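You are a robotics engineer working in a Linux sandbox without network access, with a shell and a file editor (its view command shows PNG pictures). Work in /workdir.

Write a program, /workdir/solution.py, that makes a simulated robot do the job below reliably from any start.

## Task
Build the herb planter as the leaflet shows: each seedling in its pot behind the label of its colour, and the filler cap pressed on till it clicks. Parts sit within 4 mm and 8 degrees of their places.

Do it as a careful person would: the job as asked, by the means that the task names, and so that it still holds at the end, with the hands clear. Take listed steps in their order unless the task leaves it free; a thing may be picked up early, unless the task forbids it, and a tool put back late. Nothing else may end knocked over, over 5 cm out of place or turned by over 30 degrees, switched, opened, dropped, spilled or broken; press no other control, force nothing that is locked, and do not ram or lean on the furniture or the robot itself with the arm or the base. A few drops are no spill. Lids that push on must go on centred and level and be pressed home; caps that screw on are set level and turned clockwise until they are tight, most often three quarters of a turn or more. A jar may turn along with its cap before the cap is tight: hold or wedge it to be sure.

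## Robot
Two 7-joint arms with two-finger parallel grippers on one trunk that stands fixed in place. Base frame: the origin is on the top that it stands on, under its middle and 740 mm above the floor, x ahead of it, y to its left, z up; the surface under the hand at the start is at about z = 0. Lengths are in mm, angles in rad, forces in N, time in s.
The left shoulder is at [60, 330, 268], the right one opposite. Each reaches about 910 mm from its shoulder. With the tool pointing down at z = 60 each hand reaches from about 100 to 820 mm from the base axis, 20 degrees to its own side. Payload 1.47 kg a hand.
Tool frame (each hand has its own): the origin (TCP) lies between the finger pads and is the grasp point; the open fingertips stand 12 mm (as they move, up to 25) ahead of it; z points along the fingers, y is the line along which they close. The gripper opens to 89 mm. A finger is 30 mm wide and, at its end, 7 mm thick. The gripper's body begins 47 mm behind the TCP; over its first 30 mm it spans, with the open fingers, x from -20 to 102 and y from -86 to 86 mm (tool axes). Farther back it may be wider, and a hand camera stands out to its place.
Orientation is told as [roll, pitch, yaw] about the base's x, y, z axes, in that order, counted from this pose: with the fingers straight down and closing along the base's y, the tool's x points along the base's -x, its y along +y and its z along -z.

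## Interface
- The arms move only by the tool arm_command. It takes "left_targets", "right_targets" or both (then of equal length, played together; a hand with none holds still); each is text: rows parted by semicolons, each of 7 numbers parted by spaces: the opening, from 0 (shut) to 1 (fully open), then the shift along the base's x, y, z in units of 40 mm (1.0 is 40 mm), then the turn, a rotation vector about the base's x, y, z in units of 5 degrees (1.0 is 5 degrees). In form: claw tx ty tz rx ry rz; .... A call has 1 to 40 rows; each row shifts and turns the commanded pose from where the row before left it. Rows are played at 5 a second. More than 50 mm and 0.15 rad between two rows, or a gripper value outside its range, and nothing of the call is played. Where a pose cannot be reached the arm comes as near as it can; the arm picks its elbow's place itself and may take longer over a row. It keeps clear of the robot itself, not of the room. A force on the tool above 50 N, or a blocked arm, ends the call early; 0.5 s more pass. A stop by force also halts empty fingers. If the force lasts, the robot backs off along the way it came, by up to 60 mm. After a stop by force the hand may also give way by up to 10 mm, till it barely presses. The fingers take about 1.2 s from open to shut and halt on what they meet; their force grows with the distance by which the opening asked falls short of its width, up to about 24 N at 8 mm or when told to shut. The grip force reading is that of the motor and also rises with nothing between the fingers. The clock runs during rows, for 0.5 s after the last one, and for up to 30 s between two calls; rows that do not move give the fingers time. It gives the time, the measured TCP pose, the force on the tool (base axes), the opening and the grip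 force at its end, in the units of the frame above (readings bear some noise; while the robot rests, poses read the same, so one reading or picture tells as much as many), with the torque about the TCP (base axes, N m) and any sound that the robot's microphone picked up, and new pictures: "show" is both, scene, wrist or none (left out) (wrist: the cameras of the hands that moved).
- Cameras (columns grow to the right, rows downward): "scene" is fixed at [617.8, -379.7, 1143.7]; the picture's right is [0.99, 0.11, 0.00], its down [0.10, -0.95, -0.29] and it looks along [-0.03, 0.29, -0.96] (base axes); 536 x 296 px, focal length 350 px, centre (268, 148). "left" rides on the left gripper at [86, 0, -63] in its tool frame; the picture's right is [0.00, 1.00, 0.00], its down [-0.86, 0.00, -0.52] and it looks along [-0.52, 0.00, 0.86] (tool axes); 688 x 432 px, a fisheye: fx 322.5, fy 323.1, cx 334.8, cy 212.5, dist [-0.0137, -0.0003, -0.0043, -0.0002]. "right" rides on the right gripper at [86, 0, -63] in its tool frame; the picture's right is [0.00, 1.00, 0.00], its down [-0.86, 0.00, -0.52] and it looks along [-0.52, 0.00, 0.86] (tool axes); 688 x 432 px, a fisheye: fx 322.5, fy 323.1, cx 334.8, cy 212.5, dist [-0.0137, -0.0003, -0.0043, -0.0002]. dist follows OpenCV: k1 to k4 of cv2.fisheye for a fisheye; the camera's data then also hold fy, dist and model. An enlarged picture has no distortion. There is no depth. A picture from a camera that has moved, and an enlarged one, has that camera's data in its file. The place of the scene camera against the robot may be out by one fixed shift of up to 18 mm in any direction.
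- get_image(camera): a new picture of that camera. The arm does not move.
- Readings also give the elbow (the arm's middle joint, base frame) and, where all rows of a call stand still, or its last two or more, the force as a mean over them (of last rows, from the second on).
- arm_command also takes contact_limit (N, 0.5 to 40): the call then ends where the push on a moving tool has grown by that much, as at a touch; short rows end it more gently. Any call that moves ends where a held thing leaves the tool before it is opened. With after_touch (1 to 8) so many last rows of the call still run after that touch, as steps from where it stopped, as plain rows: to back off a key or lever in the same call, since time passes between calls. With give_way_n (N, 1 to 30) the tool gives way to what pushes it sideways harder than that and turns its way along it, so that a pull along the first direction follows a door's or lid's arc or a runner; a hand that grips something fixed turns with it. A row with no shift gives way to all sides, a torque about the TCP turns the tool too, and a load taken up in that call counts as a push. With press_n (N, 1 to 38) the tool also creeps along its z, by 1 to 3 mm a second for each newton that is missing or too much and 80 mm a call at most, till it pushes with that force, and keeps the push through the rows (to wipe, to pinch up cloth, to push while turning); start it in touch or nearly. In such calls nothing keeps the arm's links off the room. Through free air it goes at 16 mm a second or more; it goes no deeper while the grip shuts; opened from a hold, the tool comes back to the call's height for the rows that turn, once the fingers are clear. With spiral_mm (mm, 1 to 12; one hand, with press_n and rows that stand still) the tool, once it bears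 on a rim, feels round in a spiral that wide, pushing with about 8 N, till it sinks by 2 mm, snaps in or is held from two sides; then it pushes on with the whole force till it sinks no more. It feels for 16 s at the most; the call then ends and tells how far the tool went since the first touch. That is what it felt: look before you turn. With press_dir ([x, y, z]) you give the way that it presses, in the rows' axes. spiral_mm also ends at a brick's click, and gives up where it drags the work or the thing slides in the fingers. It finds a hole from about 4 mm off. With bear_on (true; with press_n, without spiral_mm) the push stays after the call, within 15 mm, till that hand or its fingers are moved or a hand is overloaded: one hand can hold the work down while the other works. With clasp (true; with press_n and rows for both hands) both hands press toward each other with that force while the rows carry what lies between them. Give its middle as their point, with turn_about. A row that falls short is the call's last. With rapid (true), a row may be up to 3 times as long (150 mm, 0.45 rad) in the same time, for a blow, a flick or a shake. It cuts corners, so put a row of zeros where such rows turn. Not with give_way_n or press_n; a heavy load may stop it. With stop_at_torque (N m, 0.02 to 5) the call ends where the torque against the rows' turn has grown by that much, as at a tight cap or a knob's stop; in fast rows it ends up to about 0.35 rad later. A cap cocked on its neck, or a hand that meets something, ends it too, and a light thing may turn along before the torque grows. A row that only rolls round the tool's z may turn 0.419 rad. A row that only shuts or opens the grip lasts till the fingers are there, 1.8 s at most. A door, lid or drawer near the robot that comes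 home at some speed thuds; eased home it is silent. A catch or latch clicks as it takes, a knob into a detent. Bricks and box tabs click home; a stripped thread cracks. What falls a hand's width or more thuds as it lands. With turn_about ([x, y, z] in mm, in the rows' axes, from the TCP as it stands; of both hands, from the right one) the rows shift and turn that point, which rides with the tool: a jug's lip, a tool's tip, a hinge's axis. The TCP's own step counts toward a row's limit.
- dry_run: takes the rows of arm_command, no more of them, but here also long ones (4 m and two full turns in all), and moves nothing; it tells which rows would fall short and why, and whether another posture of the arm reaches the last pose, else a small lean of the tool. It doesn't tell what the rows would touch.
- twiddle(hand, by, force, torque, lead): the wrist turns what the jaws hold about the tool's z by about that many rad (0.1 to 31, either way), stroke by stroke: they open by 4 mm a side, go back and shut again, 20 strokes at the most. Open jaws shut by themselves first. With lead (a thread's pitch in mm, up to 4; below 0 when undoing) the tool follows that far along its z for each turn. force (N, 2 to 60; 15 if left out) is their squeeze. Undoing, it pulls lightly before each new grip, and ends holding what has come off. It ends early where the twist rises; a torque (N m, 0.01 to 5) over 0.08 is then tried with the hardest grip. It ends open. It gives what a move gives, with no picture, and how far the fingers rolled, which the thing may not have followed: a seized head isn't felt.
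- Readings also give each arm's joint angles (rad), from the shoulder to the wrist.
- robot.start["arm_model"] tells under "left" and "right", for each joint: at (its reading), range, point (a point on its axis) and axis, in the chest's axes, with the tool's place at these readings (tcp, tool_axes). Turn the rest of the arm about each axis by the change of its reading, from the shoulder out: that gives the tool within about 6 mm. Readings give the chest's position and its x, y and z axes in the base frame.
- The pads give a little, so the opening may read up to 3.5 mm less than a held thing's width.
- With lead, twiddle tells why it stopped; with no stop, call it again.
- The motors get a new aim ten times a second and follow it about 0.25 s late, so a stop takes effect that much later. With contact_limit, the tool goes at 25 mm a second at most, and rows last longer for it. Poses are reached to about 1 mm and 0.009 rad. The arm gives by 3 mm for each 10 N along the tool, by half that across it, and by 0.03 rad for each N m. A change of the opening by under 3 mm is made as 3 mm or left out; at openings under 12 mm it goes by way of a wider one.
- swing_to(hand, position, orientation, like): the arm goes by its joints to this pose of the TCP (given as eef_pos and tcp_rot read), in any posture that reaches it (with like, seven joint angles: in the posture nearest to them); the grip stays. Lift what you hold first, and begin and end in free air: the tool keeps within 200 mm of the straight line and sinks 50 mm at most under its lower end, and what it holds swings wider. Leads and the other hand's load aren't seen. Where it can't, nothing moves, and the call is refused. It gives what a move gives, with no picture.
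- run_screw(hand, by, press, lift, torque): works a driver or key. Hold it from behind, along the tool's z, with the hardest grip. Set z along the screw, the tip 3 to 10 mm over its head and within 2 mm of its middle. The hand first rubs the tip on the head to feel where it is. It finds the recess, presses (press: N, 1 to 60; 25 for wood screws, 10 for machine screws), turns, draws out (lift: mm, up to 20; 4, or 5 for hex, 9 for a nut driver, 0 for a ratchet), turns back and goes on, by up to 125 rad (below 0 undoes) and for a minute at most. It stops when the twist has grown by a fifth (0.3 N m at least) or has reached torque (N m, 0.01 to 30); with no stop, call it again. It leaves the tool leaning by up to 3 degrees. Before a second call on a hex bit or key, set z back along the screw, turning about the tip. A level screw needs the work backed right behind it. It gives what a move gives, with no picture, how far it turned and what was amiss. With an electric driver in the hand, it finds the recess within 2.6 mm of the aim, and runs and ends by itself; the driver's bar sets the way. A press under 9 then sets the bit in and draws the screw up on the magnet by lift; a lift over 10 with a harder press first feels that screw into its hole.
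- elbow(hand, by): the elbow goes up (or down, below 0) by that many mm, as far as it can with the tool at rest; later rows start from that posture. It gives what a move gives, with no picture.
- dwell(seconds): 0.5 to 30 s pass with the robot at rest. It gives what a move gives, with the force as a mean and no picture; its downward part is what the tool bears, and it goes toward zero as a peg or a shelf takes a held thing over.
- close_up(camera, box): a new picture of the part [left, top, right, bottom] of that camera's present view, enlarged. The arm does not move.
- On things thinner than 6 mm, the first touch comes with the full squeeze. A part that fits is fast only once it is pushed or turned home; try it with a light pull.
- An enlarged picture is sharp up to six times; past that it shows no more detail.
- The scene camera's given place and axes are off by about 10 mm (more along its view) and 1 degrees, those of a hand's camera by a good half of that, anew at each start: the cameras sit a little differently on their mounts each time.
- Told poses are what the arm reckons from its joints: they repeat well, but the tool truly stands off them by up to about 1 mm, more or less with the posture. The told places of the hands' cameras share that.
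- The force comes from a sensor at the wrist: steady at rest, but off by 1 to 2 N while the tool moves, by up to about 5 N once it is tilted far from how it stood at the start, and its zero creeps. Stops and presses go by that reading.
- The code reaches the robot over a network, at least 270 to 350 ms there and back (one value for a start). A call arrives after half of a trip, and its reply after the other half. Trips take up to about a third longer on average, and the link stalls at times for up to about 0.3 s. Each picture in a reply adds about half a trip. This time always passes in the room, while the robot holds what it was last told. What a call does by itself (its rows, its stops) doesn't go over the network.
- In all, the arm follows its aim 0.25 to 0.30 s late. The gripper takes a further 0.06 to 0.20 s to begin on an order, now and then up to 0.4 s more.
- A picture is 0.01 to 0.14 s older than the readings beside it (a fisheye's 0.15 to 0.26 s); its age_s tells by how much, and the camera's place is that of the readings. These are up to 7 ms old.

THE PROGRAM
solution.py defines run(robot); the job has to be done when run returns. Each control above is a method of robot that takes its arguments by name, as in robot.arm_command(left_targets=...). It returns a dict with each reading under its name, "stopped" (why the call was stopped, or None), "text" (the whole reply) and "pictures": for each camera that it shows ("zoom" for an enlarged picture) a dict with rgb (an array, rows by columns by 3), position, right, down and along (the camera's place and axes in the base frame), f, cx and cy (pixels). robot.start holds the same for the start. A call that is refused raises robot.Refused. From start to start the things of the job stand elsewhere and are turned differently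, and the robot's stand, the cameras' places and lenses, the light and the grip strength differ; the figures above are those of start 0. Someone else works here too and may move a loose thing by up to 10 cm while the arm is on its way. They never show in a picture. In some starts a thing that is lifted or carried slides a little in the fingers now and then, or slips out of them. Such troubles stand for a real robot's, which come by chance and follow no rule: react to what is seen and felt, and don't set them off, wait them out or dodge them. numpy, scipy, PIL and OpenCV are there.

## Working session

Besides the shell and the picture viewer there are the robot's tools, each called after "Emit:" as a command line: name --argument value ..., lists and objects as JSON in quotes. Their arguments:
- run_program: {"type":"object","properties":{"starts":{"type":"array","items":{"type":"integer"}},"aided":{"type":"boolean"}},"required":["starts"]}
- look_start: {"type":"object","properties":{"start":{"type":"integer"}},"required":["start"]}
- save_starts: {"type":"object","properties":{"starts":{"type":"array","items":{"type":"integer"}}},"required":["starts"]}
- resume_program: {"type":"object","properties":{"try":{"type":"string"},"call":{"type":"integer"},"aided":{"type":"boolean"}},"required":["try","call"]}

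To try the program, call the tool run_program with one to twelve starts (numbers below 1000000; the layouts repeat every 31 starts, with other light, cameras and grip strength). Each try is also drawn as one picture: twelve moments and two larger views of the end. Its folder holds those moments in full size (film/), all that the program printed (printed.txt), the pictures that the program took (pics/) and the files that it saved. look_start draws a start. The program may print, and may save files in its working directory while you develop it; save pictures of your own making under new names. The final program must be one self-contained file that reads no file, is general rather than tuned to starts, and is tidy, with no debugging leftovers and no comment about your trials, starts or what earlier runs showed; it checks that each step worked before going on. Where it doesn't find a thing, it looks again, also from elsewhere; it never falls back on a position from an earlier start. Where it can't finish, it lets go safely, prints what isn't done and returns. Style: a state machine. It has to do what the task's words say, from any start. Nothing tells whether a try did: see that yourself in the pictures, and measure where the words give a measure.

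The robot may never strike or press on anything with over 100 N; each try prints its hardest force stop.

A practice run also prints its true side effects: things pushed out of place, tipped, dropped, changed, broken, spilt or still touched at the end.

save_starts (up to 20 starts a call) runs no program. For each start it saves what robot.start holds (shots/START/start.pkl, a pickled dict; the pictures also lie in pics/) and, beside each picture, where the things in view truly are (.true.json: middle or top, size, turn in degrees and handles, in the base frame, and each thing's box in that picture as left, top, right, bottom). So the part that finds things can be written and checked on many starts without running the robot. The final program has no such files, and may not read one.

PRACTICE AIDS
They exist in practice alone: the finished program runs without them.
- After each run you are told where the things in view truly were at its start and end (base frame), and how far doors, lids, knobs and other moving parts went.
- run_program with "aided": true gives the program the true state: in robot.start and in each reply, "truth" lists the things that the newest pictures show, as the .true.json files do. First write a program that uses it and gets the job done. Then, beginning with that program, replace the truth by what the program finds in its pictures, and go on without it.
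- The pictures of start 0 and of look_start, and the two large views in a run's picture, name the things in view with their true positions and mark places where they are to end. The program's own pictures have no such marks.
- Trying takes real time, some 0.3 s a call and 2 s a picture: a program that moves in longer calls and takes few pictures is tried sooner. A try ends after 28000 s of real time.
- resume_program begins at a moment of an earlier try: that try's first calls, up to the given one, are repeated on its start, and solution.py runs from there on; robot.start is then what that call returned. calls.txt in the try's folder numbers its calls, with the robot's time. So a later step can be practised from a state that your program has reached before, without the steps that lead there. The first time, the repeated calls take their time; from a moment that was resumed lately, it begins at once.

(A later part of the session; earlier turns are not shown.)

```bash
cd /workdir/dev; cat src/50_room.py
```

```text
# ---------------------------------------------------------------------------------------------------- the room

MAP_CORNER, MAP_SIZE = np.array([-100, -560]), (1050, 1000)  # the area within the arms' reach, in cells of 1 mm
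OFF_TABLE, BOARD_TOP, TALL = -50.0, 10.0, 330.0
BOARD = (734, 288, BOARD_TOP)
BOARD_FROM_MAT, EDGE_FROM_MAT = 255, 122  # from the mat's middle to that of the board, and to the table's edge


class Heights:
    """How high things stand over each place of the table."""

    def __init__(self, grid):
        self.grid = grid

    @staticmethod
    def cells(points):
        index = np.clip(points[..., :2] - MAP_CORNER, 0, np.array(MAP_SIZE) - 1).astype(int)
        return index[..., 0], index[..., 1]

    def grown(self, margin):
        disc = cv2.getStructuringElement(cv2.MORPH_ELLIPSE, (2 * margin + 1,) * 2)
        return Heights(cv2.dilate(self.grid, disc))

    def gaps(self, points):
        """How far each point is above what stands under it."""
        return points[..., 2] - self.grid[self.cells(points)]


@dataclass(eq=False)
class Part:
    kind: Kind
    pose: np.ndarray
    score: float = 1.0
    placed: bool = False

    @property
    def middle(self):
        return carried(self.pose, self.kind.shape.middle)[0]

    @property
    def lowest(self):
        return carried(self.pose, self.kind.shape.bulk(3000))[:, 2].min()

    def overlaps(self, other):
        return norm(self.middle - other.middle) < 0.7 * self.kind.shape.size[:2].max()

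    def may_rest_on(self, heights, most_sunk=0.2, play=(-7, 30)):
        """Whether the part neither hangs in the air nor is sunk into other things."""
        gaps = heights.gaps(carried(self.pose, self.kind.shape.bulk(300)))
        return gaps.min() < play[1] and (gaps < play[0]).mean() < most_sunk

    def covers(self, view, pixel):
        """Whether the part shows its colour at this pixel."""
        hull = view.hull(carried(self.pose, self.kind.shape.skin[self.kind.mark]))
        return cv2.pointPolygonTest(hull, pixel.tolist(), True) > -3


def beside_fingers(view, points):
    return view.read(view.clear, view.project(points)) > 0


def in_the_open(view, points):
    return view.read(view.beyond_load, view.project(points)) > 0


class Room:
    """What the pictures have shown of the table and the parts on it."""

    def __init__(self, arm, idle_arm):
        self.parts, self.idle_arm = [], idle_arm.shoulder[:2]
        self.lost = []      # parts that were not where the map had them
        self.phantoms = []  # those of them that may never have been there
        self.fixed = np.zeros(MAP_SIZE, np.float32)
        for place, radius in (((0, 0), 45), (arm.shoulder[:2], 55), (self.idle_arm, 55)):
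            self.mark(place, radius, TALL)

    def mark(self, place, radius, height):
        """Notes something round that stays where it is."""
        cv2.circle(self.fixed, tuple(int(c) for c in (place - MAP_CORNER)[::-1]), radius, height, -1)

    def of_kind(self, kind):
        return [part for part in self.parts if part.kind is kind]

    def loose(self, kind):
        return [part for part in self.of_kind(kind) if not part.placed]

    def heights(self, without=None):
        grid = self.fixed.copy()
        for part in self.parts:
            if part is not without:
                points = carried(part.pose, part.kind.shape.surface[:, :3])
                np.maximum.at(grid, Heights.cells(points), points[:, 2].astype(np.float32))
        return Heights(grid)

    def sight(self, without=None):
        """A test of which points a view can show, with the other parts standing in the way."""
        heights, steps = self.heights(without), np.arange(2.0, 130, 2.5)[:, None]

        def visible(view, points):
            rays = (view.eye - points) / norm(view.eye - points, axis=1, keepdims=True)
            marched = points[:, None] + rays[:, None] * steps
            hidden = (heights.gaps(marched) < -1) & (heights.grid[Heights.cells(marched)] > 0)
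            return in_the_open(view, points) & ~hidden.any(axis=1)

        return visible

    @staticmethod
    def ground_picture(views, measure, cell, height=0):
        """The mean over the views of some measure of their pixels, laid on a level plane."""
        x, y = np.indices(np.array(MAP_SIZE) // cell) * cell + MAP_CORNER[:, None, None]
        ground, total, weights = np.dstack([x, y, 0 * x + height]), 0, 1e-6
        for view in views:
            pixels = view.project(ground)
            weight = view.read(view.clear, pixels) * np.maximum(view.eye[2] / norm(ground - view.eye, axis=2) - 0.4, 0)
            total, weights = total + weight * view.read(measure(view), pixels), weights + weight
        return total / weights

    def find_deck(self, shape, views, height, tilts, cell=3):
        """The best match for the deck, tried both ways round where its bright plate fits the table's picture best."""
        bright = self.ground_picture(views, lambda view: view.rgb.min(axis=2), cell, height + DECK_TOP)
        plate = np.pad(shape.cells[2:-2:cell, 2:-2:cell, 4] > 0, 4).astype(np.float32)
        side, guesses, visible = int(norm(bright.shape)), [], self.sight()
        grain = np.random.default_rng(0).normal(0, 8, (side, side))  # keeps blank areas from matching
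        for yaw in range(0, 360, 5):
            corner = shift(*MAP_CORNER + np.array(MAP_SIZE) / 2) @ spin(z=yaw) @ shift(*[-side * cell / 2] * 2)
            turned = affine_transform(bright, corner[:2, :2], (corner[:2, 3] - MAP_CORNER) / cell, (side, side), order=1)
            likeness = cv2.matchTemplate((turned + grain).astype(np.float32), plate, cv2.TM_CCOEFF_NORMED)
            index = np.unravel_index(likeness.argmax(), likeness.shape)
            guesses.append((likeness.max(), corner @ shift(*(index + np.array(plate.shape) / 2) * cell, height)))
        pose = max(guesses, key=lambda guess: guess[0])[1]
        seen_in = best_views(shape, pose, views, visible, count=2)
        return max((fit(shape, pose @ spin(z=turn) @ spin(x=tilt), (6, 6, 8, 4, 3, 3), [view], visible)
                    for turn, tilt, view in product((0, 180), tilts, seen_in)), key=lambda match: match.edges)

    def find_mat(self, views, cell=3):
        """The pose of the green work mat, or None."""
        mask = (self.ground_picture(views, lambda view: view.colours['mat'], cell) > 0.5).astype(np.uint8)
        cells = np.argwhere(cv2.morphologyEx(mask, cv2.MORPH_OPEN, np.ones((9, 9), np.uint8)))
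        if len(cells) * cell ** 2 < 150 ** 2:
            return None
        middle, sides, yaw = cv2.minAreaRect((cells * cell + MAP_CORNER).astype(np.float32))
        return shift(*middle) @ spin(z=(yaw + 90 * (sides[0] < sides[1]) + 90) % 180 - 90)

    def find_stand(self, views, mat, cell=5):
        """Marks large pale things, such as the leaflet's stand, as tall; wood and board are warmer in colour."""
        def paleness(view):
            balanced = cv2.GaussianBlur(view.rgb, (0, 0), 1.5) * view.arm.white_balance
            return 1 - (balanced[..., 0] - balanced[..., 2]) / np.maximum(balanced.max(axis=2), 1)

        mask = (self.ground_picture(views, paleness, cell) > 0.885).astype(np.uint8)
        mask = cv2.morphologyEx(mask, cv2.MORPH_OPEN, np.ones((3, 3), np.uint8))
        known = [mat[:2, 3]] + [part.middle[:2] for part in self.parts]
        for contour in cv2.findContours(mask, cv2.RETR_EXTERNAL, cv2.CHAIN_APPROX_SIMPLE)[0]:
            hull = cv2.convexHull(contour) * cell
            outside = [cv2.pointPolygonTest(hull, (place - MAP_CORNER)[::-1].tolist(), False) < 0 for place in known]
            if cv2.contourArea(hull) > 200 ** 2 and all(outside):
                cv2.fillConvexPoly(self.fixed, hull, TALL)

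    def find_board(self, views, mat, deck):
        """Marks the board, which lies beside the mat and under the deck, and the table's edge on the mat's other side."""
        shape = Shape(*BOARD).block('plain', *BOARD[:2], 0, BOARD_TOP, edges=('top',))
        side = np.sign((inv(mat) @ deck)[1, 3])
        match = fit(shape, mat @ shift(y=side * BOARD_FROM_MAT), (15, 10, 0.1, 0.02, 0.02, 1.5), views, in_the_open)
        note('board', pr(match.pose), round(match.edges, 2))
        cells = np.moveaxis(np.indices((*MAP_SIZE, 1)), 0, -1)[:, :, 0] + (*MAP_CORNER, 0)
        on_board = (abs(carried(inv(match.pose), cells)) < shape.size / 2).all(axis=2)
        self.fixed[on_board] = np.maximum(self.fixed[on_board], BOARD_TOP)
        self.fixed[(-side * carried(inv(mat), cells)[..., 1] > EDGE_FROM_MAT) & (self.fixed == 0)] = OFF_TABLE

    def over_deck(self, spot):
        """The deck, if this spot is on it or close beside it."""
        for part in self.parts:
            if part.kind.name == 'deck' and (abs(carried(inv(part.pose), [spot])[0, :2]) < (190, 110)).all():
                return part
        return None

    def strange(self, view, colour):
        """A mask of the pixels that show this colour where no part of the map should."""
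        rows, columns = np.array(view.rgb.shape[:2]) // 3 + 1
        nearest = np.full((rows, columns), 9999)  # twice the distance of what is seen there, odd if of another colour
        for part in self.parts if any(colour in part.kind.shape.skin for part in self.parts) else ():
            surface = part.kind.shape.surface[:int(200 * part.kind.shape.size[0])]
            surface = surface[surface[:, 3] >= OPAQUE]
            points = carried(part.pose, surface[:, :3])
            column, row = np.clip(view.project(points) / 3, 0, (columns - 1, rows - 1)).astype(int).T
            depth = norm(points - view.eye, axis=1).astype(int)
            np.minimum.at(nearest, (row, column), 2 * depth + (surface[:, 3] != MATERIALS.index(colour)))
        known = np.kron(nearest % 2 == 0, np.ones((3, 3), np.uint8))[:view.rgb.shape[0], :view.rgb.shape[1]]
        return (view.colours[colour] > 0.5) * view.beyond_load * (1 - cv2.dilate(known, np.ones((5, 5), np.uint8)))

    def resting(self, kind, view, pixel, area):
        """Guesses for a part that shows as this patch of its colour, and rests flat on table, board or deck."""
        deck, mark = self.over_deck(view.point_at(pixel, 40)), kind.shape.skin[kind.mark]
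        supports = [BOARD_TOP / 2] + ([deck.pose[2, 3] + DECK_TOP] if deck else [])
        for support, rest in product(supports, kind.rests):
            anchor = carried(rest.pose, mark - (0, 0, rest.bias)).mean(axis=0)
            pose = shift(*view.point_at(pixel, support + anchor[2]) - anchor) @ rest.pose
            if 0.2 < area / (cv2.contourArea(view.hull(carried(pose, mark))) + 1) < 2.0:
                yield replace(rest, pose=pose)

    def leaning(self, kind, views, around, cell=3):
        """For the places in free space where the views agree best on the kind's colour: guesses at all slants."""
        grid = np.moveaxis(np.mgrid[-150:150:cell, -150:150:cell, 1:140:cell], 0, -1) + around * (1, 1, 0)
        heights, visible, mark = self.heights(), self.sight(), kind.shape.skin[kind.mark]
        shown = np.array([view.read(view.colours[kind.mark], view.project(grid)) for view in views])
        likely = ((shown > 0.5).sum(axis=0) > 1) & (heights.grown(2).gaps(grid) > 1)
        votes, size = np.zeros(likely.shape), np.ptp(mark, axis=0).max()
        votes[likely] = sum(visible(view, grid[likely]) * (s[likely] - 0.6) for view, s in zip(views, shown))
        votes = gaussian_filter(np.maximum(votes, 0), size / cell / 4, mode='constant')
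        for _ in range(4):
            if votes.max() > 0.03:
                place = grid.reshape(-1, 3)[votes.argmax()]
                note('patch', kind.name, place, round(votes.max(), 2))
                votes[norm(grid - place, axis=-1) < size] = 0
                guesses = [replace(rest, pose=shift(*place - carried(rest.pose, mark).mean(axis=0)) @ rest.pose)
                           for rest in kind.slants]
                yield [guess for guess in guesses if Part(kind, guess.pose).may_rest_on(heights)]

    @staticmethod
    def identify(kind, guesses, sifting, views, visible):
        """The part that fits best, beginning at these guesses. They are first sifted in a few of the views."""
        sifted, best = [], Match(np.eye(4))
        for guess in guesses:
            edges, colours = agreement(outlines_of(kind.shape, guess.pose, sifting, in_the_open), guess.pose, 1)
            sifted.append((edges + colours / 2 - 3 * guess.doubt, guess))
        for rank, (promise, guess) in enumerate(sorted(sifted, key=lambda entry: -entry[0])[:2 + 2 * len(sifting)]):
            if promise < 0.08 or (rank >= len(sifting) and best.score < 0.2):
                break
            seen_in = best_views(kind.shape, guess.pose, views, visible, sifting[0])
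            match = fit(kind.shape, guess.pose, guess.spread, seen_in, visible, trusted=False)
            best = max(best, replace(match, doubt=guess.doubt), key=lambda m: m.score)
        return Part(kind, best.pose, best.score) if best.telling else None

    def sightings(self, kind, views, wanted, around=None):
        """The parts of this kind that these views show and the map lacks; round a given spot, also leaning ones."""
        visible, heights, found = self.sight(), self.heights(), []

        def sure(score):
            return [part for part in found if part.score > score]

        def consider(guesses, sifting):
            part = self.identify(kind, guesses, sifting, views, visible)
            if part and self.has_room_for(part, heights) and not any(map(part.overlaps, sure(part.score))):
                found[:] = [other for other in found if not other.overlaps(part)] + [part]

        for view in views:
            for pixel, area in blobs(self.strange(view, kind.mark)):
                spot = view.point_at(pixel, 30)[:2] - MAP_CORNER
                within = (spot > 90).all() and (spot < np.array(MAP_SIZE) - 50).all()
                if within and len(sure(SURE)) < wanted and not any(part.covers(view, pixel) for part in sure(SURE)):
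                    consider(self.resting(kind, view, pixel, area), [view])
        for guesses in () if around is None else self.leaning(kind, views, around):
            if len(sure(SURE + 0.05)) < wanted:
                consider(guesses, views[:3])
        note('search', kind.name, wanted, len(views), [(p.middle.round(), round(tilt_of(p.pose)), round(p.score, 2)) for p in found])
        return sorted(found, key=lambda part: -part.score)[:wanted]

    def missing(self, kind):
        return kind.count - len(self.of_kind(kind))

    def search(self, kind, views, around=None):
        """Adds to the map the parts of this kind that it lacks and that these views show."""
        if self.missing(kind) and kind.name == 'deck':
            ways = [(18, (0,))] + [(height, range(-24, 25, 12)) for height in (25, 45) if around is not None]
            match = max((self.find_deck(kind.shape, views, *way) for way in ways), key=lambda m: m.edges)
            note('deck', pr(match.pose), round(match.edges, 2))
            self.parts += [Part(kind, match.pose)] * int(match.edges > 0.5)
        elif self.missing(kind):
            self.parts += self.sightings(kind, views, self.missing(kind), around)

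    def strike_off(self, part):
        """Takes a part off the map, to be looked for anew. If it was never seen plainly, it may have been nothing."""
        self.parts.remove(part)
        self.lost.append(part)
        if part.score < SURE:
            self.phantoms.append(part)

    def has_room_for(self, part, heights):
        """Whether a part may truly be where it seems to be."""
        others = self.parts if part.score > SURE else self.parts + self.phantoms
        taken = any(other.kind is part.kind and other.overlaps(part) for other in others)
        plausible = part.may_rest_on(heights, 0.5 if part.score > SURE else 0.2)
        return plausible and not taken and self.fixed[Heights.cells(part.middle)] < TALL

    def measure(self, part, views, spread, guess=None):
        return fit(part.kind.shape, part.pose if guess is None else guess, spread, views, self.sight(without=part))

    def locate(self, part, views):
        """Measures a loose part. A small one that seems to rest on table or board is taken to rest just so."""
        free, flats, kind = self.measure(part, views, (2.5, 2.5, 2, 2.5, 2.5, 2)), [], part.kind
        ground, sight = Heights(np.minimum(self.fixed, BOARD_TOP)), part.middle - views[-1].eye
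        near = [pose for pose in (part.pose, free.pose)
                if kind.shape.size[0] < 100 and norm(turn_between(pose, kind.settled(pose))) < 8]
        for pose, height in product(near[:1], (0, BOARD_TOP)):
            flat = shift(z=height) @ kind.settled(pose)
            step = carried(flat - pose, kind.shape.middle)[0, 2]
            flat = shift(*sight[:2] * step / sight[2]) @ flat
            if abs(step) < 14 and Part(kind, flat).may_rest_on(ground, 0.04, (-3, 3)):
                flats.append(self.measure(part, views, (2.5, 2.5, 0.4, 0.1, 0.1, 2), flat))
                flats[-1].doubt += 0.008 * max(0, abs(step) - 2)
        sunk = -np.percentile(ground.gaps(carried(free.pose, kind.shape.bulk(300))), 3)
        free.pose = shift(*sight * np.clip(sunk, 0, 5) / sight[2]) @ free.pose
        flat = max(flats, key=lambda match: match.score, default=free)
        note('free', pr(free.pose), round(free.score, 2), 'flat', [(round(m.pose[2, 3]), round(m.score, 2)) for m in flats])
        return flat if flat.score > free.score - (0.14 if flat.edges > 0.5 else 0.08) else free

    def move(self, part, pose):
        """Updates a part's pose; the parts of the planter move together."""
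        change = pose @ inv(part.pose)
        for other in self.parts:
            if other is part or (part.placed and other.placed):
                other.pose = change @ other.pose

    def refresh(self, view, but=None):
        """Looks anew for the loose parts that this view should show, but doesn't."""
        for part in [part for part in self.parts if not part.placed and part is not but]:
            outline = Outline(view, part.kind.shape, part.pose, in_the_open)
            if outline.share < 0.7 or outline.scale < 0.8 or self.shows(outline, part):
                continue
            outline = Outline(view, part.kind.shape, part.pose, self.sight(without=part))
            if outline.share > 0.7 and part.kind.mark in outline.skin and not self.shows(outline, part):
                note('gone', part.kind.name, part.middle.round(), outline.edge_score(part.pose, 1), outline.colour_score(part.pose))
                self.strike_off(part)
                self.search(part.kind, [view])

    @staticmethod
    def shows(outline, part):
        return outline.edge_score(part.pose, 1) + outline.colour_score(part.pose) > 0.5


def best_views(shape, pose, views, visible, first=None, count=3):
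    """The few views that show most of a shape at this pose."""
    def worth(view):
        points = carried(pose, shape.bulk(60) + (0, 0, 1))
        return np.inf if view is first else visible(view, points).mean() ** 2 * view.scale_at(points[0])

    return sorted(views, key=worth, reverse=True)[:count]
```

```bash
cd /workdir/dev; cat src/60_plan.py
```

```text
# ---------------------------------------------------------------------------------------------------- planning

CLEARANCE = 14.0        # between what moves and what it passes
FREE_LEVEL = 105.0      # an empty hand crosses the table above all loose parts
CARRY_LEVEL = 36.0      # a load passes above the board and its holders
SAFE_LEVEL = 230.0
LOOK_HEIGHT = 85.0
MOST_LEAN = 62.0
BERTHS = {(0, 0, -130): 165, (86, 0, -63): 120}  # how far these points of the hand keep from the idle arm's column


@dataclass
class Plan:
    """How a part is to be moved: the tool's pose in the part's frame, and the part's pose at the end."""
    grip: Grip
    hold: np.ndarray
    goal: np.ndarray
    cost: float


class Planner:
    """Chooses grips and ways among all things but the part that is handled."""

    def __init__(self, arm, room, part=None):
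        self.arm, self.part, self.idle_arm = arm, part, room.idle_arm
        self.heights = room.heights(without=part)
        self.tight, self.loose = self.heights.grown(2), self.heights.grown(8)
        low = Heights(np.where(self.heights.grid < TALL, self.heights.grid, 0)).grown(int(CLEARANCE))
        self.wide = Heights(np.maximum(low.grid, self.tight.grid))

    def rise(self, tool, hand):
        """How far the hand must be raised from this pose to stand clear."""
        return max(0.0, 1 - self.tight.gaps(carried(tool, hand)).min())

    def stance(self, tool, hand, allowance=0):
        """What speaks against this pose of the hand; infinite where it can't be taken."""
        lean = tilt_of(tool @ HAND_DOWN)
        cost = self.arm.strain(tool) + lean / 40 + max(0, lean - 47) / 4 if lean < MOST_LEAN else np.inf
        rise = self.rise(tool, hand) if cost < np.inf else np.inf
        if rise > allowance:
            return np.inf
        crowding = (self.loose.gaps(carried(tool, hand)) + rise < 0).sum()
        sight = np.linspace(carried(tool, [(12, 0, 45)])[0], (tool @ CAMERA_MOUNT)[:3, 3], 30)[8:] + (0, 0, 20)
        blind = self.heights.gaps(sight).min() < 0
        nearness = max(0, *list(BERTHS.values()) - norm(carried(tool, list(BERTHS))[:, :2] - self.idle_arm, axis=1))
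        return cost + rise / 5 + min(crowding / 30, 2) + 2 * blind + nearness / 4 + 12 * abs(tool[2, 1])

    def plans(self, goals, drop):
        """All ways to bring the part to one of these poses, the best first; it may be let go that far above it."""
        part, found = self.part, []
        turns = [spin(z=turn) for turn in part.kind.turns]
        for grip in part.kind.grips:
            hand = hand_points(grip.width, grip.wide)
            ends = [(self.stance(goal @ turn @ grip.pose, hand, drop), goal @ turn) for goal in goals for turn in turns]
            ends = [(cost, end) for cost, end in ends if cost < np.inf]
            for turn in turns if ends else ():
                take = part.pose @ turn @ grip.pose
                cost = grip.cost + self.stance(take, hand, grip.slack)
                if cost < np.inf:
                    cost, end = min(((cost + more + norm(turn_between(take, end @ grip.pose)) / 200, end)
                                     for more, end in ends), key=lambda option: option[0])
                    found.append(Plan(grip, turn @ grip.pose, end @ inv(turn), cost))
        return sorted(found, key=lambda plan: plan.cost)

    def detour(self, spots, seat, failed):
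        """A plan to stand the part up on one of the spots, else to lay it down where it can be taken better."""
        kind, crowded = self.part.kind, self.heights.grown(30)
        free = [spot for spot in spots if crowded.gaps(carried(spot, kind.shape.bulk(300))).min() > -3]
        upright = free if kind.stands else []
        plan = self.first_feasible(self.plans(upright, 2), failed)
        if plan is None:
            lying = [rest.pose for rest in kind.rests if 70 < tilt_of(rest.pose) < 110]
            poses = [spot @ pose for spot in free[:2] + free[2:][-1:] for pose in lying[::len(lying) // 13 + 1]]
            plan = self.first_feasible(self.plans(self.handiest(poses, [seat] + upright[:1]), 2), failed)
        return plan

    def handiest(self, poses, goals):
        """Of these poses of the part, the few from which it can best be brought to one of the goals."""
        part, costs = self.part, []
        for pose in poses:
            self.part = Part(part.kind, pose)
            costs.append(min([plan.cost for plan in self.plans(goals, 2)], default=np.inf))
        self.part = part
        return [poses[i] for i in np.argsort(costs)[:8] if costs[i] < np.inf]

    def first_feasible(self, plans, failed):
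        """The first of these plans that the arm finds within its reach; the likes of failed grips are skipped."""
        refused = list(failed)
        for plan in plans:
            take, leave = self.part.pose @ plan.hold, plan.goal @ plan.hold
            unlike = [norm(turn_between(take, other)) + distance(take, other) > 25 for other in refused]
            if len(refused) < 30 and all(unlike):
                load = carried(inv(plan.hold), self.part.kind.shape.bulk(1500))
                way = self.route(self.arm.pose, shift(z=LOOK_HEIGHT) @ take, plan.grip.wide) + [take]
                if self.arm.can_follow(way + self.route(take, leave, plan.grip.width, load)):
                    return plan
                note('refused', 'cost %.1f' % plan.cost, pr(take @ HAND_DOWN), pr(leave @ HAND_DOWN))
                refused.append(take)
        return None

    def shove(self, wall, length):
        """Two poses of the shut hand, between which it pushes the trough that far by this wall; or None."""
        hand, options, outward = hand_points(0), [], wall[:3, 0]
        for along, lean, yaw in product(range(-100, 101, 20), (0, 20, 40), range(0, 360, 90)):
            touch = wall @ shift(16, along, 36) @ spin(y=lean) @ tool_pose((0, 0, fingertip(0)), yaw)
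            start, end = shift(*8 * outward) @ touch, shift(*-length * outward) @ touch
            if abs(carried(inv(self.part.pose), touch[:3, 3])[0, :2] / self.part.kind.shape.size[:2]).min() < 0.42:
                options.append((self.stance(start, hand) + self.stance(touch, hand) + abs(along) / 15, (start, end)))
        return self.first_stroke(options)

    def nudge(self, length):
        """Two poses of the shut hand, between which its fingertips push the part into the open; or None."""
        points, hand, options = carried(self.part.pose, self.part.kind.shape.bulk(1500)), hand_points(0), []
        low, high = max(points[:, 2].min(), 0), points[:, 2].max()
        level = (self.heights.grid >= 0) & (self.heights.grid < low + 4)
        space = distance_transform_edt(level) - distance_transform_edt(~level)
        for bearing, height in product(range(0, 360, 15), (low + 1.5, low + BOARD_TOP + 1.5)):
            way, reached = spin(z=bearing)[:3, 0], points[points[:, 2] > height + 1]
            gain = np.mean([space[Heights.cells(points + share * length * way)].min() for share in (0.25, 0.5, 1, 1)])
            for yaw, lean in product(range(0, 360, 30), (0, 25, -25, 45, -45)) if gain > 0 and len(reached) > 50 else ():
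                tool = tool_pose((*reached.mean(axis=0)[:2], height), yaw, lean)
                tool = tool @ shift(-16 * np.sign(lean), 0, -fingertip(0))
                fingers = carried(tool, hand)
                back = (fingers[fingers[:, 2] < high + 5] @ way).max() - (reached @ way).min() + 5
                poses = [shift(*way * (ahead - back)) @ tool for ahead in np.linspace(0, length + 5, 3)]
                cost = sum(self.stance(pose, hand, 1) for pose in poses) + back / 5 - 0.6 * gain
                options.append((cost + 4 * (1 - len(reached) / len(points)), poses[::2]))
        return self.first_stroke(options)

    def first_stroke(self, options):
        """Of these costs and strokes of the shut hand, the cheapest stroke that the arm can make; or None."""
        for cost, (start, end) in sorted(options, key=lambda option: option[0])[:12]:
            if cost < np.inf and self.arm.can_follow(self.route(self.arm.pose, start, 0) + [end]):
                return start, end
        return None

    def route(self, start, goal, opening, load=None):
        """Poses from start to goal: straight up, across as low as is safe, and straight down."""
        track = self.arm.track(start, goal)
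        moving = hand_points(opening) if load is None else np.vstack([hand_points(opening), load])
        level = FREE_LEVEL if load is None else CARRY_LEVEL
        needed = []
        for pose in track:
            points = carried(pose, moving)
            needed.append(pose[2, 3] + max(0, CLEARANCE - self.wide.gaps(points).min(), level - points[:, 2].min()))
        apart = abs(np.subtract.outer(*[np.arange(len(track))] * 2))
        levels = (np.array(needed) - 18 * np.maximum(apart - 1, 0)).max(axis=1)
        way = [shift(z=z - pose[2, 3]) @ pose for z, pose in zip(levels, track)]
        return [way[0], *way, way[-1], goal]
```

```bash
cd /workdir/dev; sed -n 1,320p src/70_job.py
```

```text
# ---------------------------------------------------------------------------------------------------- the job

SURVEY = [((430, -270, 0), 350, 180, -20), ((640, -40, 0), 340, 110, -8), ((660, -20, 0), 330, 215, -22),
          ((430, -60, 0), 430, 270, -31), ((170, 100, 0), 340, 215, -5), ((170, -130, 0), 340, 180, -5)]
SIDES = ((180, 0), (100, -5), (260, -5), (140, -28), (220, -28), (60, 15), (300, 15), (20, 0))  # yaws and leans
SLIDES = ((2, 0.3, 4, 0.2, 0.2, 0.2), (2, 0.3, 3, 0.3, 4, 0.3), (4, 1, 5, 1, 10, 1))  # spreads, in the tool's axes
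STANDING = (2, 2, 0.7, 0.25, 0.25, 0.7)  # the spread of the planter's pose
DITHER = ((0, 0), (0, 1.3), (0, -1.3), (1.3, 0), (-1.3, 0), (1.8, 1.8), (-1.8, 1.8), (-1.8, -1.8), (1.8, -1.8),
          (0, 2.7), (0, -2.7), (3, 0), (-3, 0))  # along and across the planter
PRESS_FORCES = (10, 18, 26, 33, 38, 38)
SEAT_CHECKS = {  # the spread of the measure, and how far a part may be off and askew
    'trough': ((3, 3, 1, 0.3, 0.3, 1), 12, 3),
    'deck': ((2, 2, 1.5, 1, 1, 1), 2.8, 1.3),
    None: ((2.5, 2.5, 1, 1.5, 1.5, 2), 3.0, 6.5),
}
SHOVE, NUDGE = 42, 55  # how far the planter and a loose part are pushed to make room
MAT_PLAY = (70, 50)    # how far the planter may stand off the mat's middle
MOST_TRIES = 16


class Stuck(Exception):
    """The job can't go on."""


class Job:
    """The state machine. Each state is a method that gives the next one."""

    def __init__(self, robot):
        self.robot = robot
        self.arm, self.idle_arm = Arm(robot, 'right'), Arm(robot, 'left')
        self.room = Room(self.arm, self.idle_arm)
        self.kinds = catalogue()
        self.steps = leaflet(self.kinds)
        self.views = []
        self.mat = None             # where the planter is built
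        self.spots = []             # flat places from which a part has been taken
        self.elusive = []           # kinds of which a whole search has left a part unfound
        self.step = self.part = self.plan = None
        self.seating = False        # whether the plan leads to the part's seat, or only to a better place for it
        self.in_hand = None         # the held part's pose in the tool frame
        self.shown = None           # that pose as the camera sees it
        self.proud = 0.0            # how far above its seat the cap was let go
        self.attempts = 0
        self.clicked = False

    def run(self):
        state = self.prepare
        while state:
            note('>', state.__name__)
            try:
                state = state()
            except (Stuck, self.robot.Refused) as reason:
                print(f'Cannot go on: {reason}')
                state = None if state in (self.let_go, self.leave) else self.let_go
        self.report()

    # ------------------------------------------------------------------------------------------------ moving

    @property
    def load(self):
        return None if self.in_hand is None else carried(self.in_hand, self.part.kind.shape.bulk(1500))

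    def planner(self):
        return Planner(self.arm, self.room, None if self.in_hand is None else self.part)

    def travel(self, goal):
        """Moves the hand over the things on the table and lets it down with care; tells whether it got there."""
        *way, over, _ = self.planner().route(self.arm.pose, goal, self.arm.asked, self.load)
        stopped = self.arm.follow([*way, over, over])
        if not stopped and distance(over, goal) > 1:
            stopped = self.arm.play(self.arm.rows([self.arm.pose, goal, goal], 5), contact_limit=10)
        note('travel', goal[:3, 3], 'top', max(p[2, 3] for p in way), 'off', distance(self.arm.pose, goal), stopped) if stopped or distance(self.arm.pose, goal) > 2.5 else 0
        return not stopped and distance(self.arm.pose, goal) < 6

    def descend(self, depth, limit, step):
        """Goes straight down by rows of that step till something is touched; gives how far it still had to go."""
        end = shift(z=-depth) @ self.arm.pose
        stopped = self.arm.follow([end], step, contact_limit=limit)
        note('descend', round(depth, 1), 'left', round(self.arm.pose[2, 3] - end[2, 3], 1), 'F', self.arm.force, (stopped or '')[:70], self.arm.reading.get('heard'))
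        return self.arm.pose[2, 3] - end[2, 3]

    def rise(self, height):
        self.arm.follow([shift(z=height) @ self.arm.pose] * 2, 15)

    def go_home(self):
        """Brings the arm into its usual posture, high over the table."""
        self.rise(max(0, SAFE_LEVEL - self.arm.pose[2, 3]))
        self.arm.swing_to(tool_pose(self.arm.shoulder * (1, 1, 0) + (340, 100, 320), 195))
        self.arm.set_opening(FULL_OPENING)

    # ------------------------------------------------------------------------------------------------ looking

    def look(self):
        view = View(self.arm, self.arm.picture(), self.load)
        self.views, self.arm.pose = self.views[-11:] + [view], view.tool
        return view

    def look_from(self, target, reach, yaw, lean):
        """A picture of the target from that side, or None if the hand can't get there."""
        pose, planner = aimed_at(target, reach, yaw, lean), self.planner()
        moving = hand_points(FULL_OPENING) if self.load is None else np.vstack([hand_points(self.arm.asked), self.load])
        if self.arm.strain(pose) > 3 or planner.wide.gaps(carried(pose, moving)).min() < CLEARANCE:
            return None
        if not self.arm.can_follow(planner.route(self.arm.pose, pose, self.arm.asked, self.load)):
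            return None
        self.travel(pose)
        return self.look()

    def look_around(self, target, reach):
        """Pictures of the target from several sides, each taken only when it is asked for."""
        return filter(None, (self.look_from(target, reach, *side) for side in SIDES))

    def lacking(self):
        """Whether a part has to be looked for."""
        wanted = [kind for kind in self.kinds.values() if kind not in self.elusive]
        return not self.room.loose(self.step.kind) or any(map(self.room.missing, wanted))

    def planter(self):
        """The part that carries the others: the deck once that is in, before that the trough, at first nothing."""
        return self.steps[1].part or self.steps[0].part

    def follow_planter(self, view):
        """Measures the planter anew, as standing level on the mat; tells whether the view shows it there."""
        part = self.planter()
        pose = levelled(part.pose, LEDGE if part.kind.name == 'deck' else 0)
        match = self.room.measure(part, [view], STANDING, pose)
        if match.edges < 0.55:
            moved = fit(part.kind.shape, pose, (12, 12, 0.3, 0.1, 0.1, 7), [view], in_the_open).pose
            match = max(match, self.room.measure(part, [view], STANDING, moved), key=lambda m: m.edges)
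        note('planter', pr(match.pose), 'E%.2f C%.2f' % (match.edges, match.colours))
        if match.edges > 0.4:
            self.room.move(part, match.pose)
        return match.edges > 0.4

    def track_planter(self, view):
        """Follows the planter, and looks for its trough if it has been moved; tells whether it is found."""
        if self.follow_planter(view):
            return True
        trough, parts = self.steps[0].part, self.room.parts
        self.room.parts = [part for part in parts if not part.placed]
        found, self.room.parts = self.room.sightings(trough.kind, [view], 1), parts
        for other in found:
            before = trough.pose
            self.room.move(trough, levelled(trough.kind.nearest_turn(other.pose, before), 0))
            if self.follow_planter(view):
                return True
            self.room.move(trough, before)
        return False

    def measure_in_hand(self, view):
        """Follows the part if it has slid in the fingers; tells whether it is there at all."""
        grip, shape, expected = self.plan.grip, self.part.kind.shape, view.tool @ self.shown
        felt = abs(self.arm.width - grip.width + 1) < 4 and self.arm.squeeze > (0.45 if grip.shut else 10)
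        note('feel', self.arm.width, self.arm.squeeze, 'SLIPPED' * self.arm.slipped)
        if self.arm.slipped or not (felt or grip.shut):
            return False
        best = still = Match(expected, *agreement(outlines_of(shape, expected, [view], beside_fingers), expected))
        for spread in SLIDES:
            if best.edges < 0.44:
                match = fit(shape, expected, spread, [view], beside_fingers, view.tool[:3, :3])
                near = norm(Part(self.part.kind, match.pose).middle - Part(self.part.kind, expected).middle) < 9
                best = match if near and match.good and match.edges > max(0.42, best.edges + 0.15) else best
        slide = inv(view.tool) @ best.pose @ inv(self.shown)
        note('in hand', 'still E%.2f C%.2f' % (still.edges, still.colours), 'best E%.2f C%.2f' % (best.edges, best.colours), pr(inv(self.shown) @ slide @ self.shown), truth_in_hand(self, view), 'SLID' * (best is not still))
        self.in_hand, self.shown = slide @ self.in_hand, slide @ self.shown
        return felt or best.good or best.edges > 0.42

    # ------------------------------------------------------------------------------------------------ places

    def seat(self, step):
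        """Where the part of this step belongs. Seedling and cloche go where their pot truly stands."""
        seat = self.room.of_kind(step.carrier)[0].pose @ step.seat
        for pot in self.room.of_kind(self.kinds['pot']):
            offset = pot.middle[:2] - seat[:2, 3]
            if pot.placed and step.kind is not pot.kind and norm(offset) < 3:
                seat = shift(*np.clip(offset, -0.8, 0.8)) @ seat
        return seat

    def site(self):
        """The place nearest the mat's middle where the trough has room."""
        heights = self.room.heights(without=self.part).grown(15)
        foot = self.kinds['trough'].shape.bulk(4000)
        for place in sorted(product(range(-70, 71, 10), range(-40, 41, 10)), key=norm):
            if heights.gaps(carried(self.mat @ shift(*place), foot)).min() >= 0:
                return self.mat @ shift(*place)
        raise Stuck('there is no room for the trough on the mat')

    @property
    def fitting(self):
        """Whether the part is on its way into the planter."""
        return self.seating and self.step.carrier is not None

    def goal(self):
        """The plan's goal, kept up with the latest measure of the planter."""
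        return self.part.kind.nearest_turn(self.seat(self.step), self.plan.goal) if self.fitting else self.plan.goal

    # ------------------------------------------------------------------------------------------------ getting ready

    def prepare(self):
        """Parks the left arm with its shoulder turned aside, which leaves most room beside its column."""
        self.idle_arm.swing_to(tool_pose(self.idle_arm.shoulder * (1, 1, 0) + (370, 80, 400), 192), swivel=85)
        self.go_home()
        return self.survey

    def survey(self):
        """Pictures of the whole table; they give the deck, the mat and the leaflet's stand."""
        for sight in SURVEY:
            self.look_from(*sight)
        more = self.look_around(SURVEY[3][0], 420)
        while not self.find_landmarks():
            if next(more, None) is None:
                raise Stuck('the deck or the mat is not to be seen')
        self.room.find_stand(self.views, self.mat)
        return self.calibrate

    def find_landmarks(self):
        self.room.search(self.kinds['deck'], self.views)
        for deck in self.room.of_kind(self.kinds['deck']):
            self.balance_white(deck)
            self.mat = self.room.find_mat(self.views)
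        return self.mat is not None

    def balance_white(self, deck):
        """Takes the camera's colour cast from the white deck."""
        points = carried(deck.pose, deck.kind.shape.skin['white'])
        pixels = [view.read(view.rgb, view.project(points[in_the_open(view, points)])) for view in self.views]
        self.arm.white_balance = white_balance(np.vstack(pixels))
        for view in self.views:
            view.forget()

    def calibrate(self):
        """Views the deck from all round, to learn how the camera sits on its mount."""
        deck, shape = self.room.of_kind(self.kinds['deck'])[0], self.kinds['deck'].shape
        close = list(islice(chain(self.look_around(deck.middle, 225), self.look_around(deck.middle, 330)), 5))
        visible = self.room.sight(without=deck)
        matches = {view: fit(shape, deck.pose, (7, 7, 7, 1, 1, 2), [view], visible) for view in self.views}
        seen = {view: match.pose for view, match in matches.items()
                if match.edges > 0.45 and Outline(view, shape, match.pose, visible).share > 0.45}
        note('calibration views', np.array([m.edges for m in matches.values()]), len(seen))
        match = calibrate(self.arm, shape, seen, visible) if sum(view in seen for view in close) >= 4 else Match(deck.pose)
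        if match.edges < 0.45:
            self.attempts += 1
            if self.attempts > 2:
                raise Stuck('the camera cannot be calibrated on the deck')
            self.room.parts, self.views, self.mat, self.arm.mount_error = [], [], None, np.eye(4)
            return self.survey
        deck.pose = match.pose
        self.balance_white(deck)
        note('calibrated', pr(match.pose), round(match.edges, 2), 'mount', pr(self.arm.mount_error), self.arm.white_balance, 'mat', pr(self.mat))
        return self.map_parts

    def map_parts(self):
        """Finds all parts, the board that they lie on, and the holders that the labels and the gauge stand in."""
        for kind in self.kinds.values():
            self.room.search(kind, self.views)
        self.room.find_board(self.views, self.mat, self.room.of_kind(self.kinds['deck'])[0].pose)
        for part in self.room.parts:
            if part.kind.name.endswith(('label', 'gauge')) and tilt_of(part.pose) < 12:
                self.room.mark(part.pose[:2, 3], 9, BOARD_TOP + 16)
        return self.choose

    # ------------------------------------------------------------------------------------------------ taking a part

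    def choose(self):
        """Picks the leaflet's next step, a part for it and a way to move it. A part astray on the deck goes first."""
        step = self.step = next((step for step in self.steps if step.part is None), None)
        if step is None:
            return self.inspect if self.clicked else self.press
        if self.lacking():
            return self.search
        step.tries += 1
        if step.tries > MOST_TRIES:
            raise Stuck(f'the {step.kind.name} will not go into its place')
        options = []
        for self.part in self.room.loose(step.kind):
            planner = Planner(self.arm, self.room, self.part)
            seat = self.seat(step) if step.carrier else self.site()
            plans = planner.plans([seat], np.clip(step.depth - 4, 0, 9))
            rank = not self.room.over_deck(self.part.middle), plans[0].cost if plans else np.inf
            options.append((rank, planner, seat, plans))
        options.sort(key=lambda option: option[0])
        for _, planner, seat, plans in options:
            direct = planner.first_feasible(plans, step.failed)
            self.part, self.seating = planner.part, direct is not None
            self.plan = direct or planner.detour(self.spots, seat, step.failed)
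            if self.plan:
                note('plan' if direct else 'detour', self.part.kind.name, self.part.middle.round(), 'cost %.1f' % self.plan.cost, 'w', self.plan.grip.width, 'take', pr(self.part.pose @ self.plan.hold @ HAND_DOWN), 'leave', pr(self.plan.goal @ self.plan.hold @ HAND_DOWN), len(plans))
                return self.approach
        self.part = options[0][1].part
        return self.look_closer

    def search(self):
        """Looks from many sides for the parts that the map lacks, beginning where parts were last seen."""
        room, self.arm.asked = self.room, FULL_OPENING
        targets = [part.middle * (1, 1, 0) for part in reversed(room.lost) if room.missing(part.kind)][:3]
        for reach, count in ((300, 3), (380, 4)):
            for target in targets + [np.array(sight[0]) for sight in SURVEY]:
                views = list(islice(self.look_around(target, reach), count))
                for view in views:
                    room.refresh(view)
                for kind in self.kinds.values() if views else ():
                    room.search(kind, views, target)
                if not self.lacking():
                    return self.choose
            room.phantoms.clear()
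        if not room.loose(self.step.kind):
            raise Stuck(f'no {self.step.kind.name} is to be seen')
        self.elusive = list(filter(room.missing, self.kinds.values()))
        return self.choose

    def look_closer(self):
        """The part can't be taken as it lies. Before room is made for it, it is made sure of from near by."""
        self.arm.asked = FULL_OPENING
        views = list(islice(self.look_around(self.part.middle, 220), 2)) if self.steps[1].part else []
        match = self.room.locate(self.part, views) if views else Match(self.part.pose)
        note('closer', pr(match.pose), 'E%.2f C%.2f' % (match.edges, match.colours), truth_of(self.part))
        if not match.good:
            return self.start_afresh
```

```bash
cd /workdir/dev; sed -n 321,620p src/70_job.py
```

```text
        self.part.pose, self.part.score = match.pose, 1.0
        return self.make_room

    def make_room(self):
        """If the part lies against the planter, that is pushed away from it on the mat."""
        trough = self.steps[0].part
        walls = [trough.pose @ spin(z=90 * side) @ shift(trough.kind.shape.size[side % 2] / 2) for side in range(4)]
        gap, wall = max(((carried(inv(wall), self.part.middle)[0, 0], wall) for wall in walls), key=lambda pair: pair[0])
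        way = -wall[:3, 0]
        on_mat = [length for length in range(22, SHOVE + 1, 5)
                  if (abs(carried(inv(self.mat), trough.middle + length * way)[0, :2]) < MAT_PLAY).all()]
        stroke = Planner(self.arm, self.room, trough).shove(wall, on_mat[-1]) if on_mat and -10 < gap < 70 else None
        note('shove', gap, way, on_mat[-1:], stroke and pr(stroke[0] @ HAND_DOWN))
        if stroke is None:
            return self.push_clear
        self.arm.set_opening(0)
        if self.travel(stroke[0]):
            self.arm.follow(stroke[1:], 4, contact_limit=32)
            pushed = max(0, distance(self.arm.pose, stroke[0]) - 11)
            note('pushed', pushed, self.arm.force, self.arm.reading['stopped'])
            self.room.move(trough, shift(*pushed * way) @ trough.pose)
            self.arm.follow([shift(*-8 * way) @ self.arm.pose], 5)
        self.rise(LOOK_HEIGHT)
        self.arm.asked = FULL_OPENING
        self.room.strike_off(self.part)
        if not any(map(self.track_planter, self.look_around(trough.middle, 330))):
            raise Stuck('the planter is not to be seen')
        return self.choose

    def push_clear(self):
        """A part that lies too near other things to be taken is pushed into the open."""
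        stroke = Planner(self.arm, self.room, self.part).nudge(NUDGE)
        note('nudge', self.part.middle, stroke and (pr(stroke[0] @ HAND_DOWN), (stroke[1] - stroke[0])[:2, 3]))
        if stroke is None:
            return self.start_afresh
        self.arm.set_opening(0)
        if self.travel(stroke[0]):
            self.arm.follow(stroke[1:], 3, contact_limit=4)
            note('nudged', self.arm.pose[:3, 3] - stroke[1][:3, 3], self.arm.force, self.arm.reading['stopped'])
            self.part.pose = shift(*(self.arm.pose - stroke[0])[:2, 3]) @ self.part.pose
        self.rise(LOOK_HEIGHT)
        self.room.strike_off(self.part)
        return self.choose

    def start_afresh(self):
        """No grip was found: the arm takes its usual posture, and the parts are looked for anew."""
        self.go_home()
        self.step.failed, self.step.tries = (), self.step.tries + 1
        for part in self.room.loose(self.step.kind):
            self.room.strike_off(part)
        return self.choose

    def approach(self):
        """Looks at the part from above its grip and again from just over it, since it may have been moved."""
        part, plan, views = self.part, self.plan, []
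        self.arm.asked = plan.grip.wide
        for close in (False, True):
            take = part.pose @ plan.hold
            top = carried(part.pose, part.kind.shape.bulk(3000))[:, 2].max()
            over = top + CLEARANCE - carried(take, hand_points(plan.grip.wide))[:, 2].min()
            if close:
                self.arm.follow([shift(z=over) @ take] * 3, 20)
            elif not self.travel(shift(z=max(LOOK_HEIGHT, over + 50)) @ take):
                return self.back_off
            views.append(self.look())
            self.room.refresh(views[-1], but=part)
            match = self.room.locate(part, views[-1:])
            note('look', pr(match.pose), 'E%.2f C%.2f' % (match.edges, match.colours), truth_of(part))
            if not match.good or distance(match.pose, part.pose) > 9:
                self.room.strike_off(part)
                self.room.search(part.kind, views[-1:])
                return self.choose
            part.pose = match.pose
        part.pose = self.room.locate(part, views).pose
        note('both', pr(part.pose))
        return self.grasp

    def back_off(self):
        """The grip has come to nothing. By turns: another grip is tried, a new search is made, or room."""
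        self.step.failed += (self.part.pose @ self.plan.hold,)
        self.rise(50)
        if len(self.step.failed) % 3 == 2:
            self.room.strike_off(self.part)
        return self.choose if len(self.step.failed) % 3 else self.look_closer

    def grasp(self):
        part, grip, planner = self.part, self.plan.grip, Planner(self.arm, self.room, self.part)
        take = part.pose @ self.plan.hold
        rise = planner.rise(take, hand_points(grip.width, grip.wide))
        if rise > grip.slack + 1.5:
            return self.choose
        take = shift(z=rise) @ take
        self.arm.follow([shift(z=self.arm.pose[2, 3] - take[2, 3]) @ take] * 2)
        short = self.descend(self.arm.pose[2, 3] - take[2, 3], 6, 5)
        if short > max(2.5, grip.slack - rise):
            return self.back_off
        if short > 1:
            self.rise(1)
        self.arm.set_opening(max(grip.shut, grip.width - 9) if grip.width > 24 else grip.shut)
        note('shut', self.arm.width, self.arm.squeeze, 'F', self.arm.force, 'off', self.arm.pose[:3, 3] - take[:3, 3])
        if abs(self.arm.width - grip.width + 1) > 4:
            self.arm.set_opening(max(grip.wide, self.arm.width + 6))
            return self.back_off
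        part.score, self.arm.slipped, self.arm.asked = 1.0, False, grip.shut
        self.arm.sounds.clear()
        view = self.look()
        slack = (inv(view.tool) @ take)[:3, 3] * (1, 0, 1)
        self.in_hand = shift(*slack) @ inv(take) @ part.pose
        squashed = np.diag([1, self.arm.width / grip.width if grip.shut else 1, 1, 1]) @ self.in_hand
        match = fit(part.kind.shape, view.tool @ squashed, (0.6, 0.5, 0.5, 0.4, 0.4, 0.4), [view], beside_fingers,
                    view.tool[:3, :3])
        self.shown = inv(view.tool) @ match.pose
        note('held', pr(inv(squashed) @ self.shown), 'E%.2f C%.2f' % (match.edges, match.colours), truth_in_hand(self, view))
        if tilt_of(part.pose) < 1 and part.lowest < BOARD_TOP + 3 and part.kind.name.endswith(('pot', 'seedling')):
            self.spots.append(frame(part.pose[:3, 3]))
        return self.lift

    def lift(self):
        load = carried(self.arm.pose, self.load)
        self.rise(max(20, CARRY_LEVEL - load[:, 2].min(), CLEARANCE - self.planner().tight.gaps(load).min()))
        view = self.look()
        if not self.measure_in_hand(view):
            return self.recover
        self.room.refresh(view, but=self.part)
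        self.attempts = 0
        return self.carry

    def recover(self):
        """The part has left the fingers. Unless it may have dropped into its seat, it is looked for anew."""
        self.part.pose, self.in_hand = self.arm.pose @ self.in_hand, None
        if norm((self.part.pose - self.goal())[:2, 3]) < 8:
            return self.release
        self.room.strike_off(self.part)
        self.arm.set_opening(self.plan.grip.wide)
        return self.choose

    # ------------------------------------------------------------------------------------------------ placing it

    def carry(self):
        self.attempts += 1
        if self.attempts > MOST_TRIES:
            raise Stuck(f'the {self.part.kind.name} cannot be brought to its place')
        goal = self.goal()
        clear = CLEARANCE - self.planner().loose.gaps(carried(goal, self.part.kind.shape.bulk(1500))).min()
        hover = min(max(clear, self.step.depth * self.seating + CLEARANCE), 62)
        if self.travel(shift(z=hover) @ goal @ inv(self.in_hand)):
            return self.align
        self.rise(30)
        return self.look_again if self.measure_in_hand(self.look()) else self.recover

    def look_again(self):
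        """Something wasn't as the map has it: the place that the part goes to is viewed from farther off."""
        for view in self.look_around(self.goal()[:3, 3], 380):
            self.room.refresh(view, but=self.part)
            if not self.fitting or self.track_planter(view):
                return self.carry
        raise Stuck('the planter is not to be seen')

    def align(self):
        """Measures the part and the planter in one picture and corrects, till the part hangs just over its seat."""
        height = self.step.depth * self.seating + 5
        for _ in range(4):
            view = self.look()
            if not self.measure_in_hand(view):
                return self.recover
            if self.fitting and not self.track_planter(view):
                return self.look_again
            held, wanted = view.tool @ self.in_hand, shift(z=height) @ self.goal()
            miss, askew = wanted[:3, 3] - held[:3, 3], norm(turn_between(held, wanted))
            note('miss', miss, 'askew %.1f' % askew)
            if norm(miss[:2]) > 20:
                return self.carry
            tool = wanted @ inv(self.in_hand) if askew > 0.7 else shift(*miss) @ view.tool
            self.arm.follow([shift(z=max(0, -miss[2])) @ tool, tool, tool], 10)
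            if norm(miss) < 2 and askew < 1.5:
                break
        return self.insert

    def insert(self):
        """Lowers the part till it rests, or as far as the fingers have room. If it meets a rim, it tries beside."""
        grip, start, seated = self.plan.grip, self.arm.pose, self.goal() @ inv(self.in_hand)
        early = self.planner().rise(seated, hand_points(grip.width, grip.width + 10))
        overshoot, limit = (2.5, 7) if self.step.carrier else (6, 12)
        lowest = seated[2, 3] + (early or -overshoot)
        for aside in DITHER:
            if any(aside):
                above = shift(*self.planter().pose[:3, :2] @ aside) @ start
                self.arm.follow([shift(z=start[2, 3] - self.arm.pose[2, 3]) @ self.arm.pose, above, above], 5)
            self.descend(self.arm.pose[2, 3] - lowest, limit, 2)
            short = self.arm.pose[2, 3] - seated[2, 3]
            note('insert', aside, 'early %.1f short %.1f' % (early, short))
            if self.arm.slipped or not self.fitting or short < max(0.6 * self.step.depth, early + 1.5):
                self.proud = np.clip(short, 0, 5.5) * (self.step is self.steps[-1])
                return self.release
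        self.rise(start[2, 3] - self.arm.pose[2, 3])
        return self.carry

    def release(self):
        self.part.pose, self.in_hand = self.goal(), None
        self.arm.set_opening(min(self.plan.grip.wide, self.plan.grip.width + 20))
        self.rise(LOOK_HEIGHT - 15)
        return self.check

    def sits_right(self, part, place, views):
        """Measures a part that should be at this place; gives the match, and whether it is near enough."""
        spread, most_off, most_askew = SEAT_CHECKS.get(part.kind.name, SEAT_CHECKS[None])
        match = self.room.measure(part, views, spread, place)
        off = norm(Part(part.kind, match.pose).middle - Part(part.kind, place).middle)
        note('check', part.kind.name, pr(inv(place) @ match.pose), 'off %.1f E%.2f C%.2f' % (off, match.edges, match.colours), truth_of(part))
        plain = match.good and match.edges > 0.45
        return match, plain and off < most_off and norm(turn_between(match.pose, place)) < most_askew

    def check(self):
        """Sees that the part sits as it should, if need be from other sides; if it doesn't, it is taken again."""
        part, views = self.part, []
        for view in islice(chain([self.look()], self.look_around(part.middle, 230)), 3):
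            views.append(view)
            if self.fitting:
                self.track_planter(view)
            match, right = self.sits_right(part, shift(z=self.proud) @ self.goal(), views[-2:])
            if right or (match.good and not self.seating) or (self.step is self.steps[-1] and self.heard_click()):
                part.pose, part.placed = part.kind.nearest_turn(match.pose, self.mat), self.seating
                self.step.part = part if self.seating else None
                return self.choose
        self.room.strike_off(part)
        self.room.search(part.kind, views[::-1], part.middle)
        return self.choose

    # ------------------------------------------------------------------------------------------------ finishing

    def heard_click(self):
        return any('snap' in sound or 'click' in sound for sound in self.arm.sounds)

    def press(self):
        """Presses on the cap with shut fingers, harder by degrees, till it clicks."""
        cap = self.steps[-1].part
        self.arm.set_opening(0)
        planner, top = Planner(self.arm, self.room, cap), carried(cap.pose, [(0, 0, cap.kind.shape.size[2])])[0]
        touch = min((tool_pose(top + (0, 0, fingertip(0)), yaw) for yaw in range(0, 360, 15)),
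                    key=lambda pose: planner.stance(pose, hand_points(0)))
        if not self.travel(shift(z=8) @ touch):
            raise Stuck('the cap cannot be reached')
        self.descend(14, 3, 2)
        for force in PRESS_FORCES:
            if not self.heard_click():
                self.arm.push_down(force)
                note('press', force, self.arm.pose[:3, 3] - touch[:3, 3], self.arm.force, self.arm.sounds)
        self.rise(LOOK_HEIGHT)
        self.clicked, self.proud = self.heard_click(), 0.0
        if not self.clicked:
            raise Stuck('the cap did not click')
        return self.inspect

    def inspect(self):
        """A last look from two sides at the cloches, the labels and the gauge; what has left its seat is done again."""
        self.arm.set_opening(FULL_OPENING)
        views = list(filter(None, (self.look_from(self.planter().middle, 270, yaw, -5) for yaw in (100, 260))))
        for view in views:
            self.track_planter(view)
        for self.step in self.steps[-8:-1]:
            self.part = self.step.part
            place = self.part.kind.nearest_turn(self.seat(self.step), self.part.pose)
            if views and not self.sits_right(self.part, place, views)[1] and not self.step.inspected:
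                self.step.inspected, self.step.part, self.part.placed = True, None, False
                self.plan, self.seating = replace(self.plan, goal=place), True
                return self.check
        return self.leave

    def let_go(self):
        """Sets down whatever is still held."""
        if self.in_hand is not None:
            self.descend(max(0, carried(self.arm.pose, self.load)[:, 2].min()), 4, 3)
            self.arm.set_opening(self.plan.grip.wide)
            self.in_hand = None
        return self.leave

    def leave(self):
        self.rise(max(0, SAFE_LEVEL - self.arm.pose[2, 3]))
        return None

    def report(self):
        undone = [step.kind.name for step in self.steps if step.part is None]
        if not self.clicked:
            undone.append("the cap's click")
        print('Not done: ' + ', '.join(undone) if undone else 'The herb planter is built.')


def run(robot):
    Job(robot).run()
```

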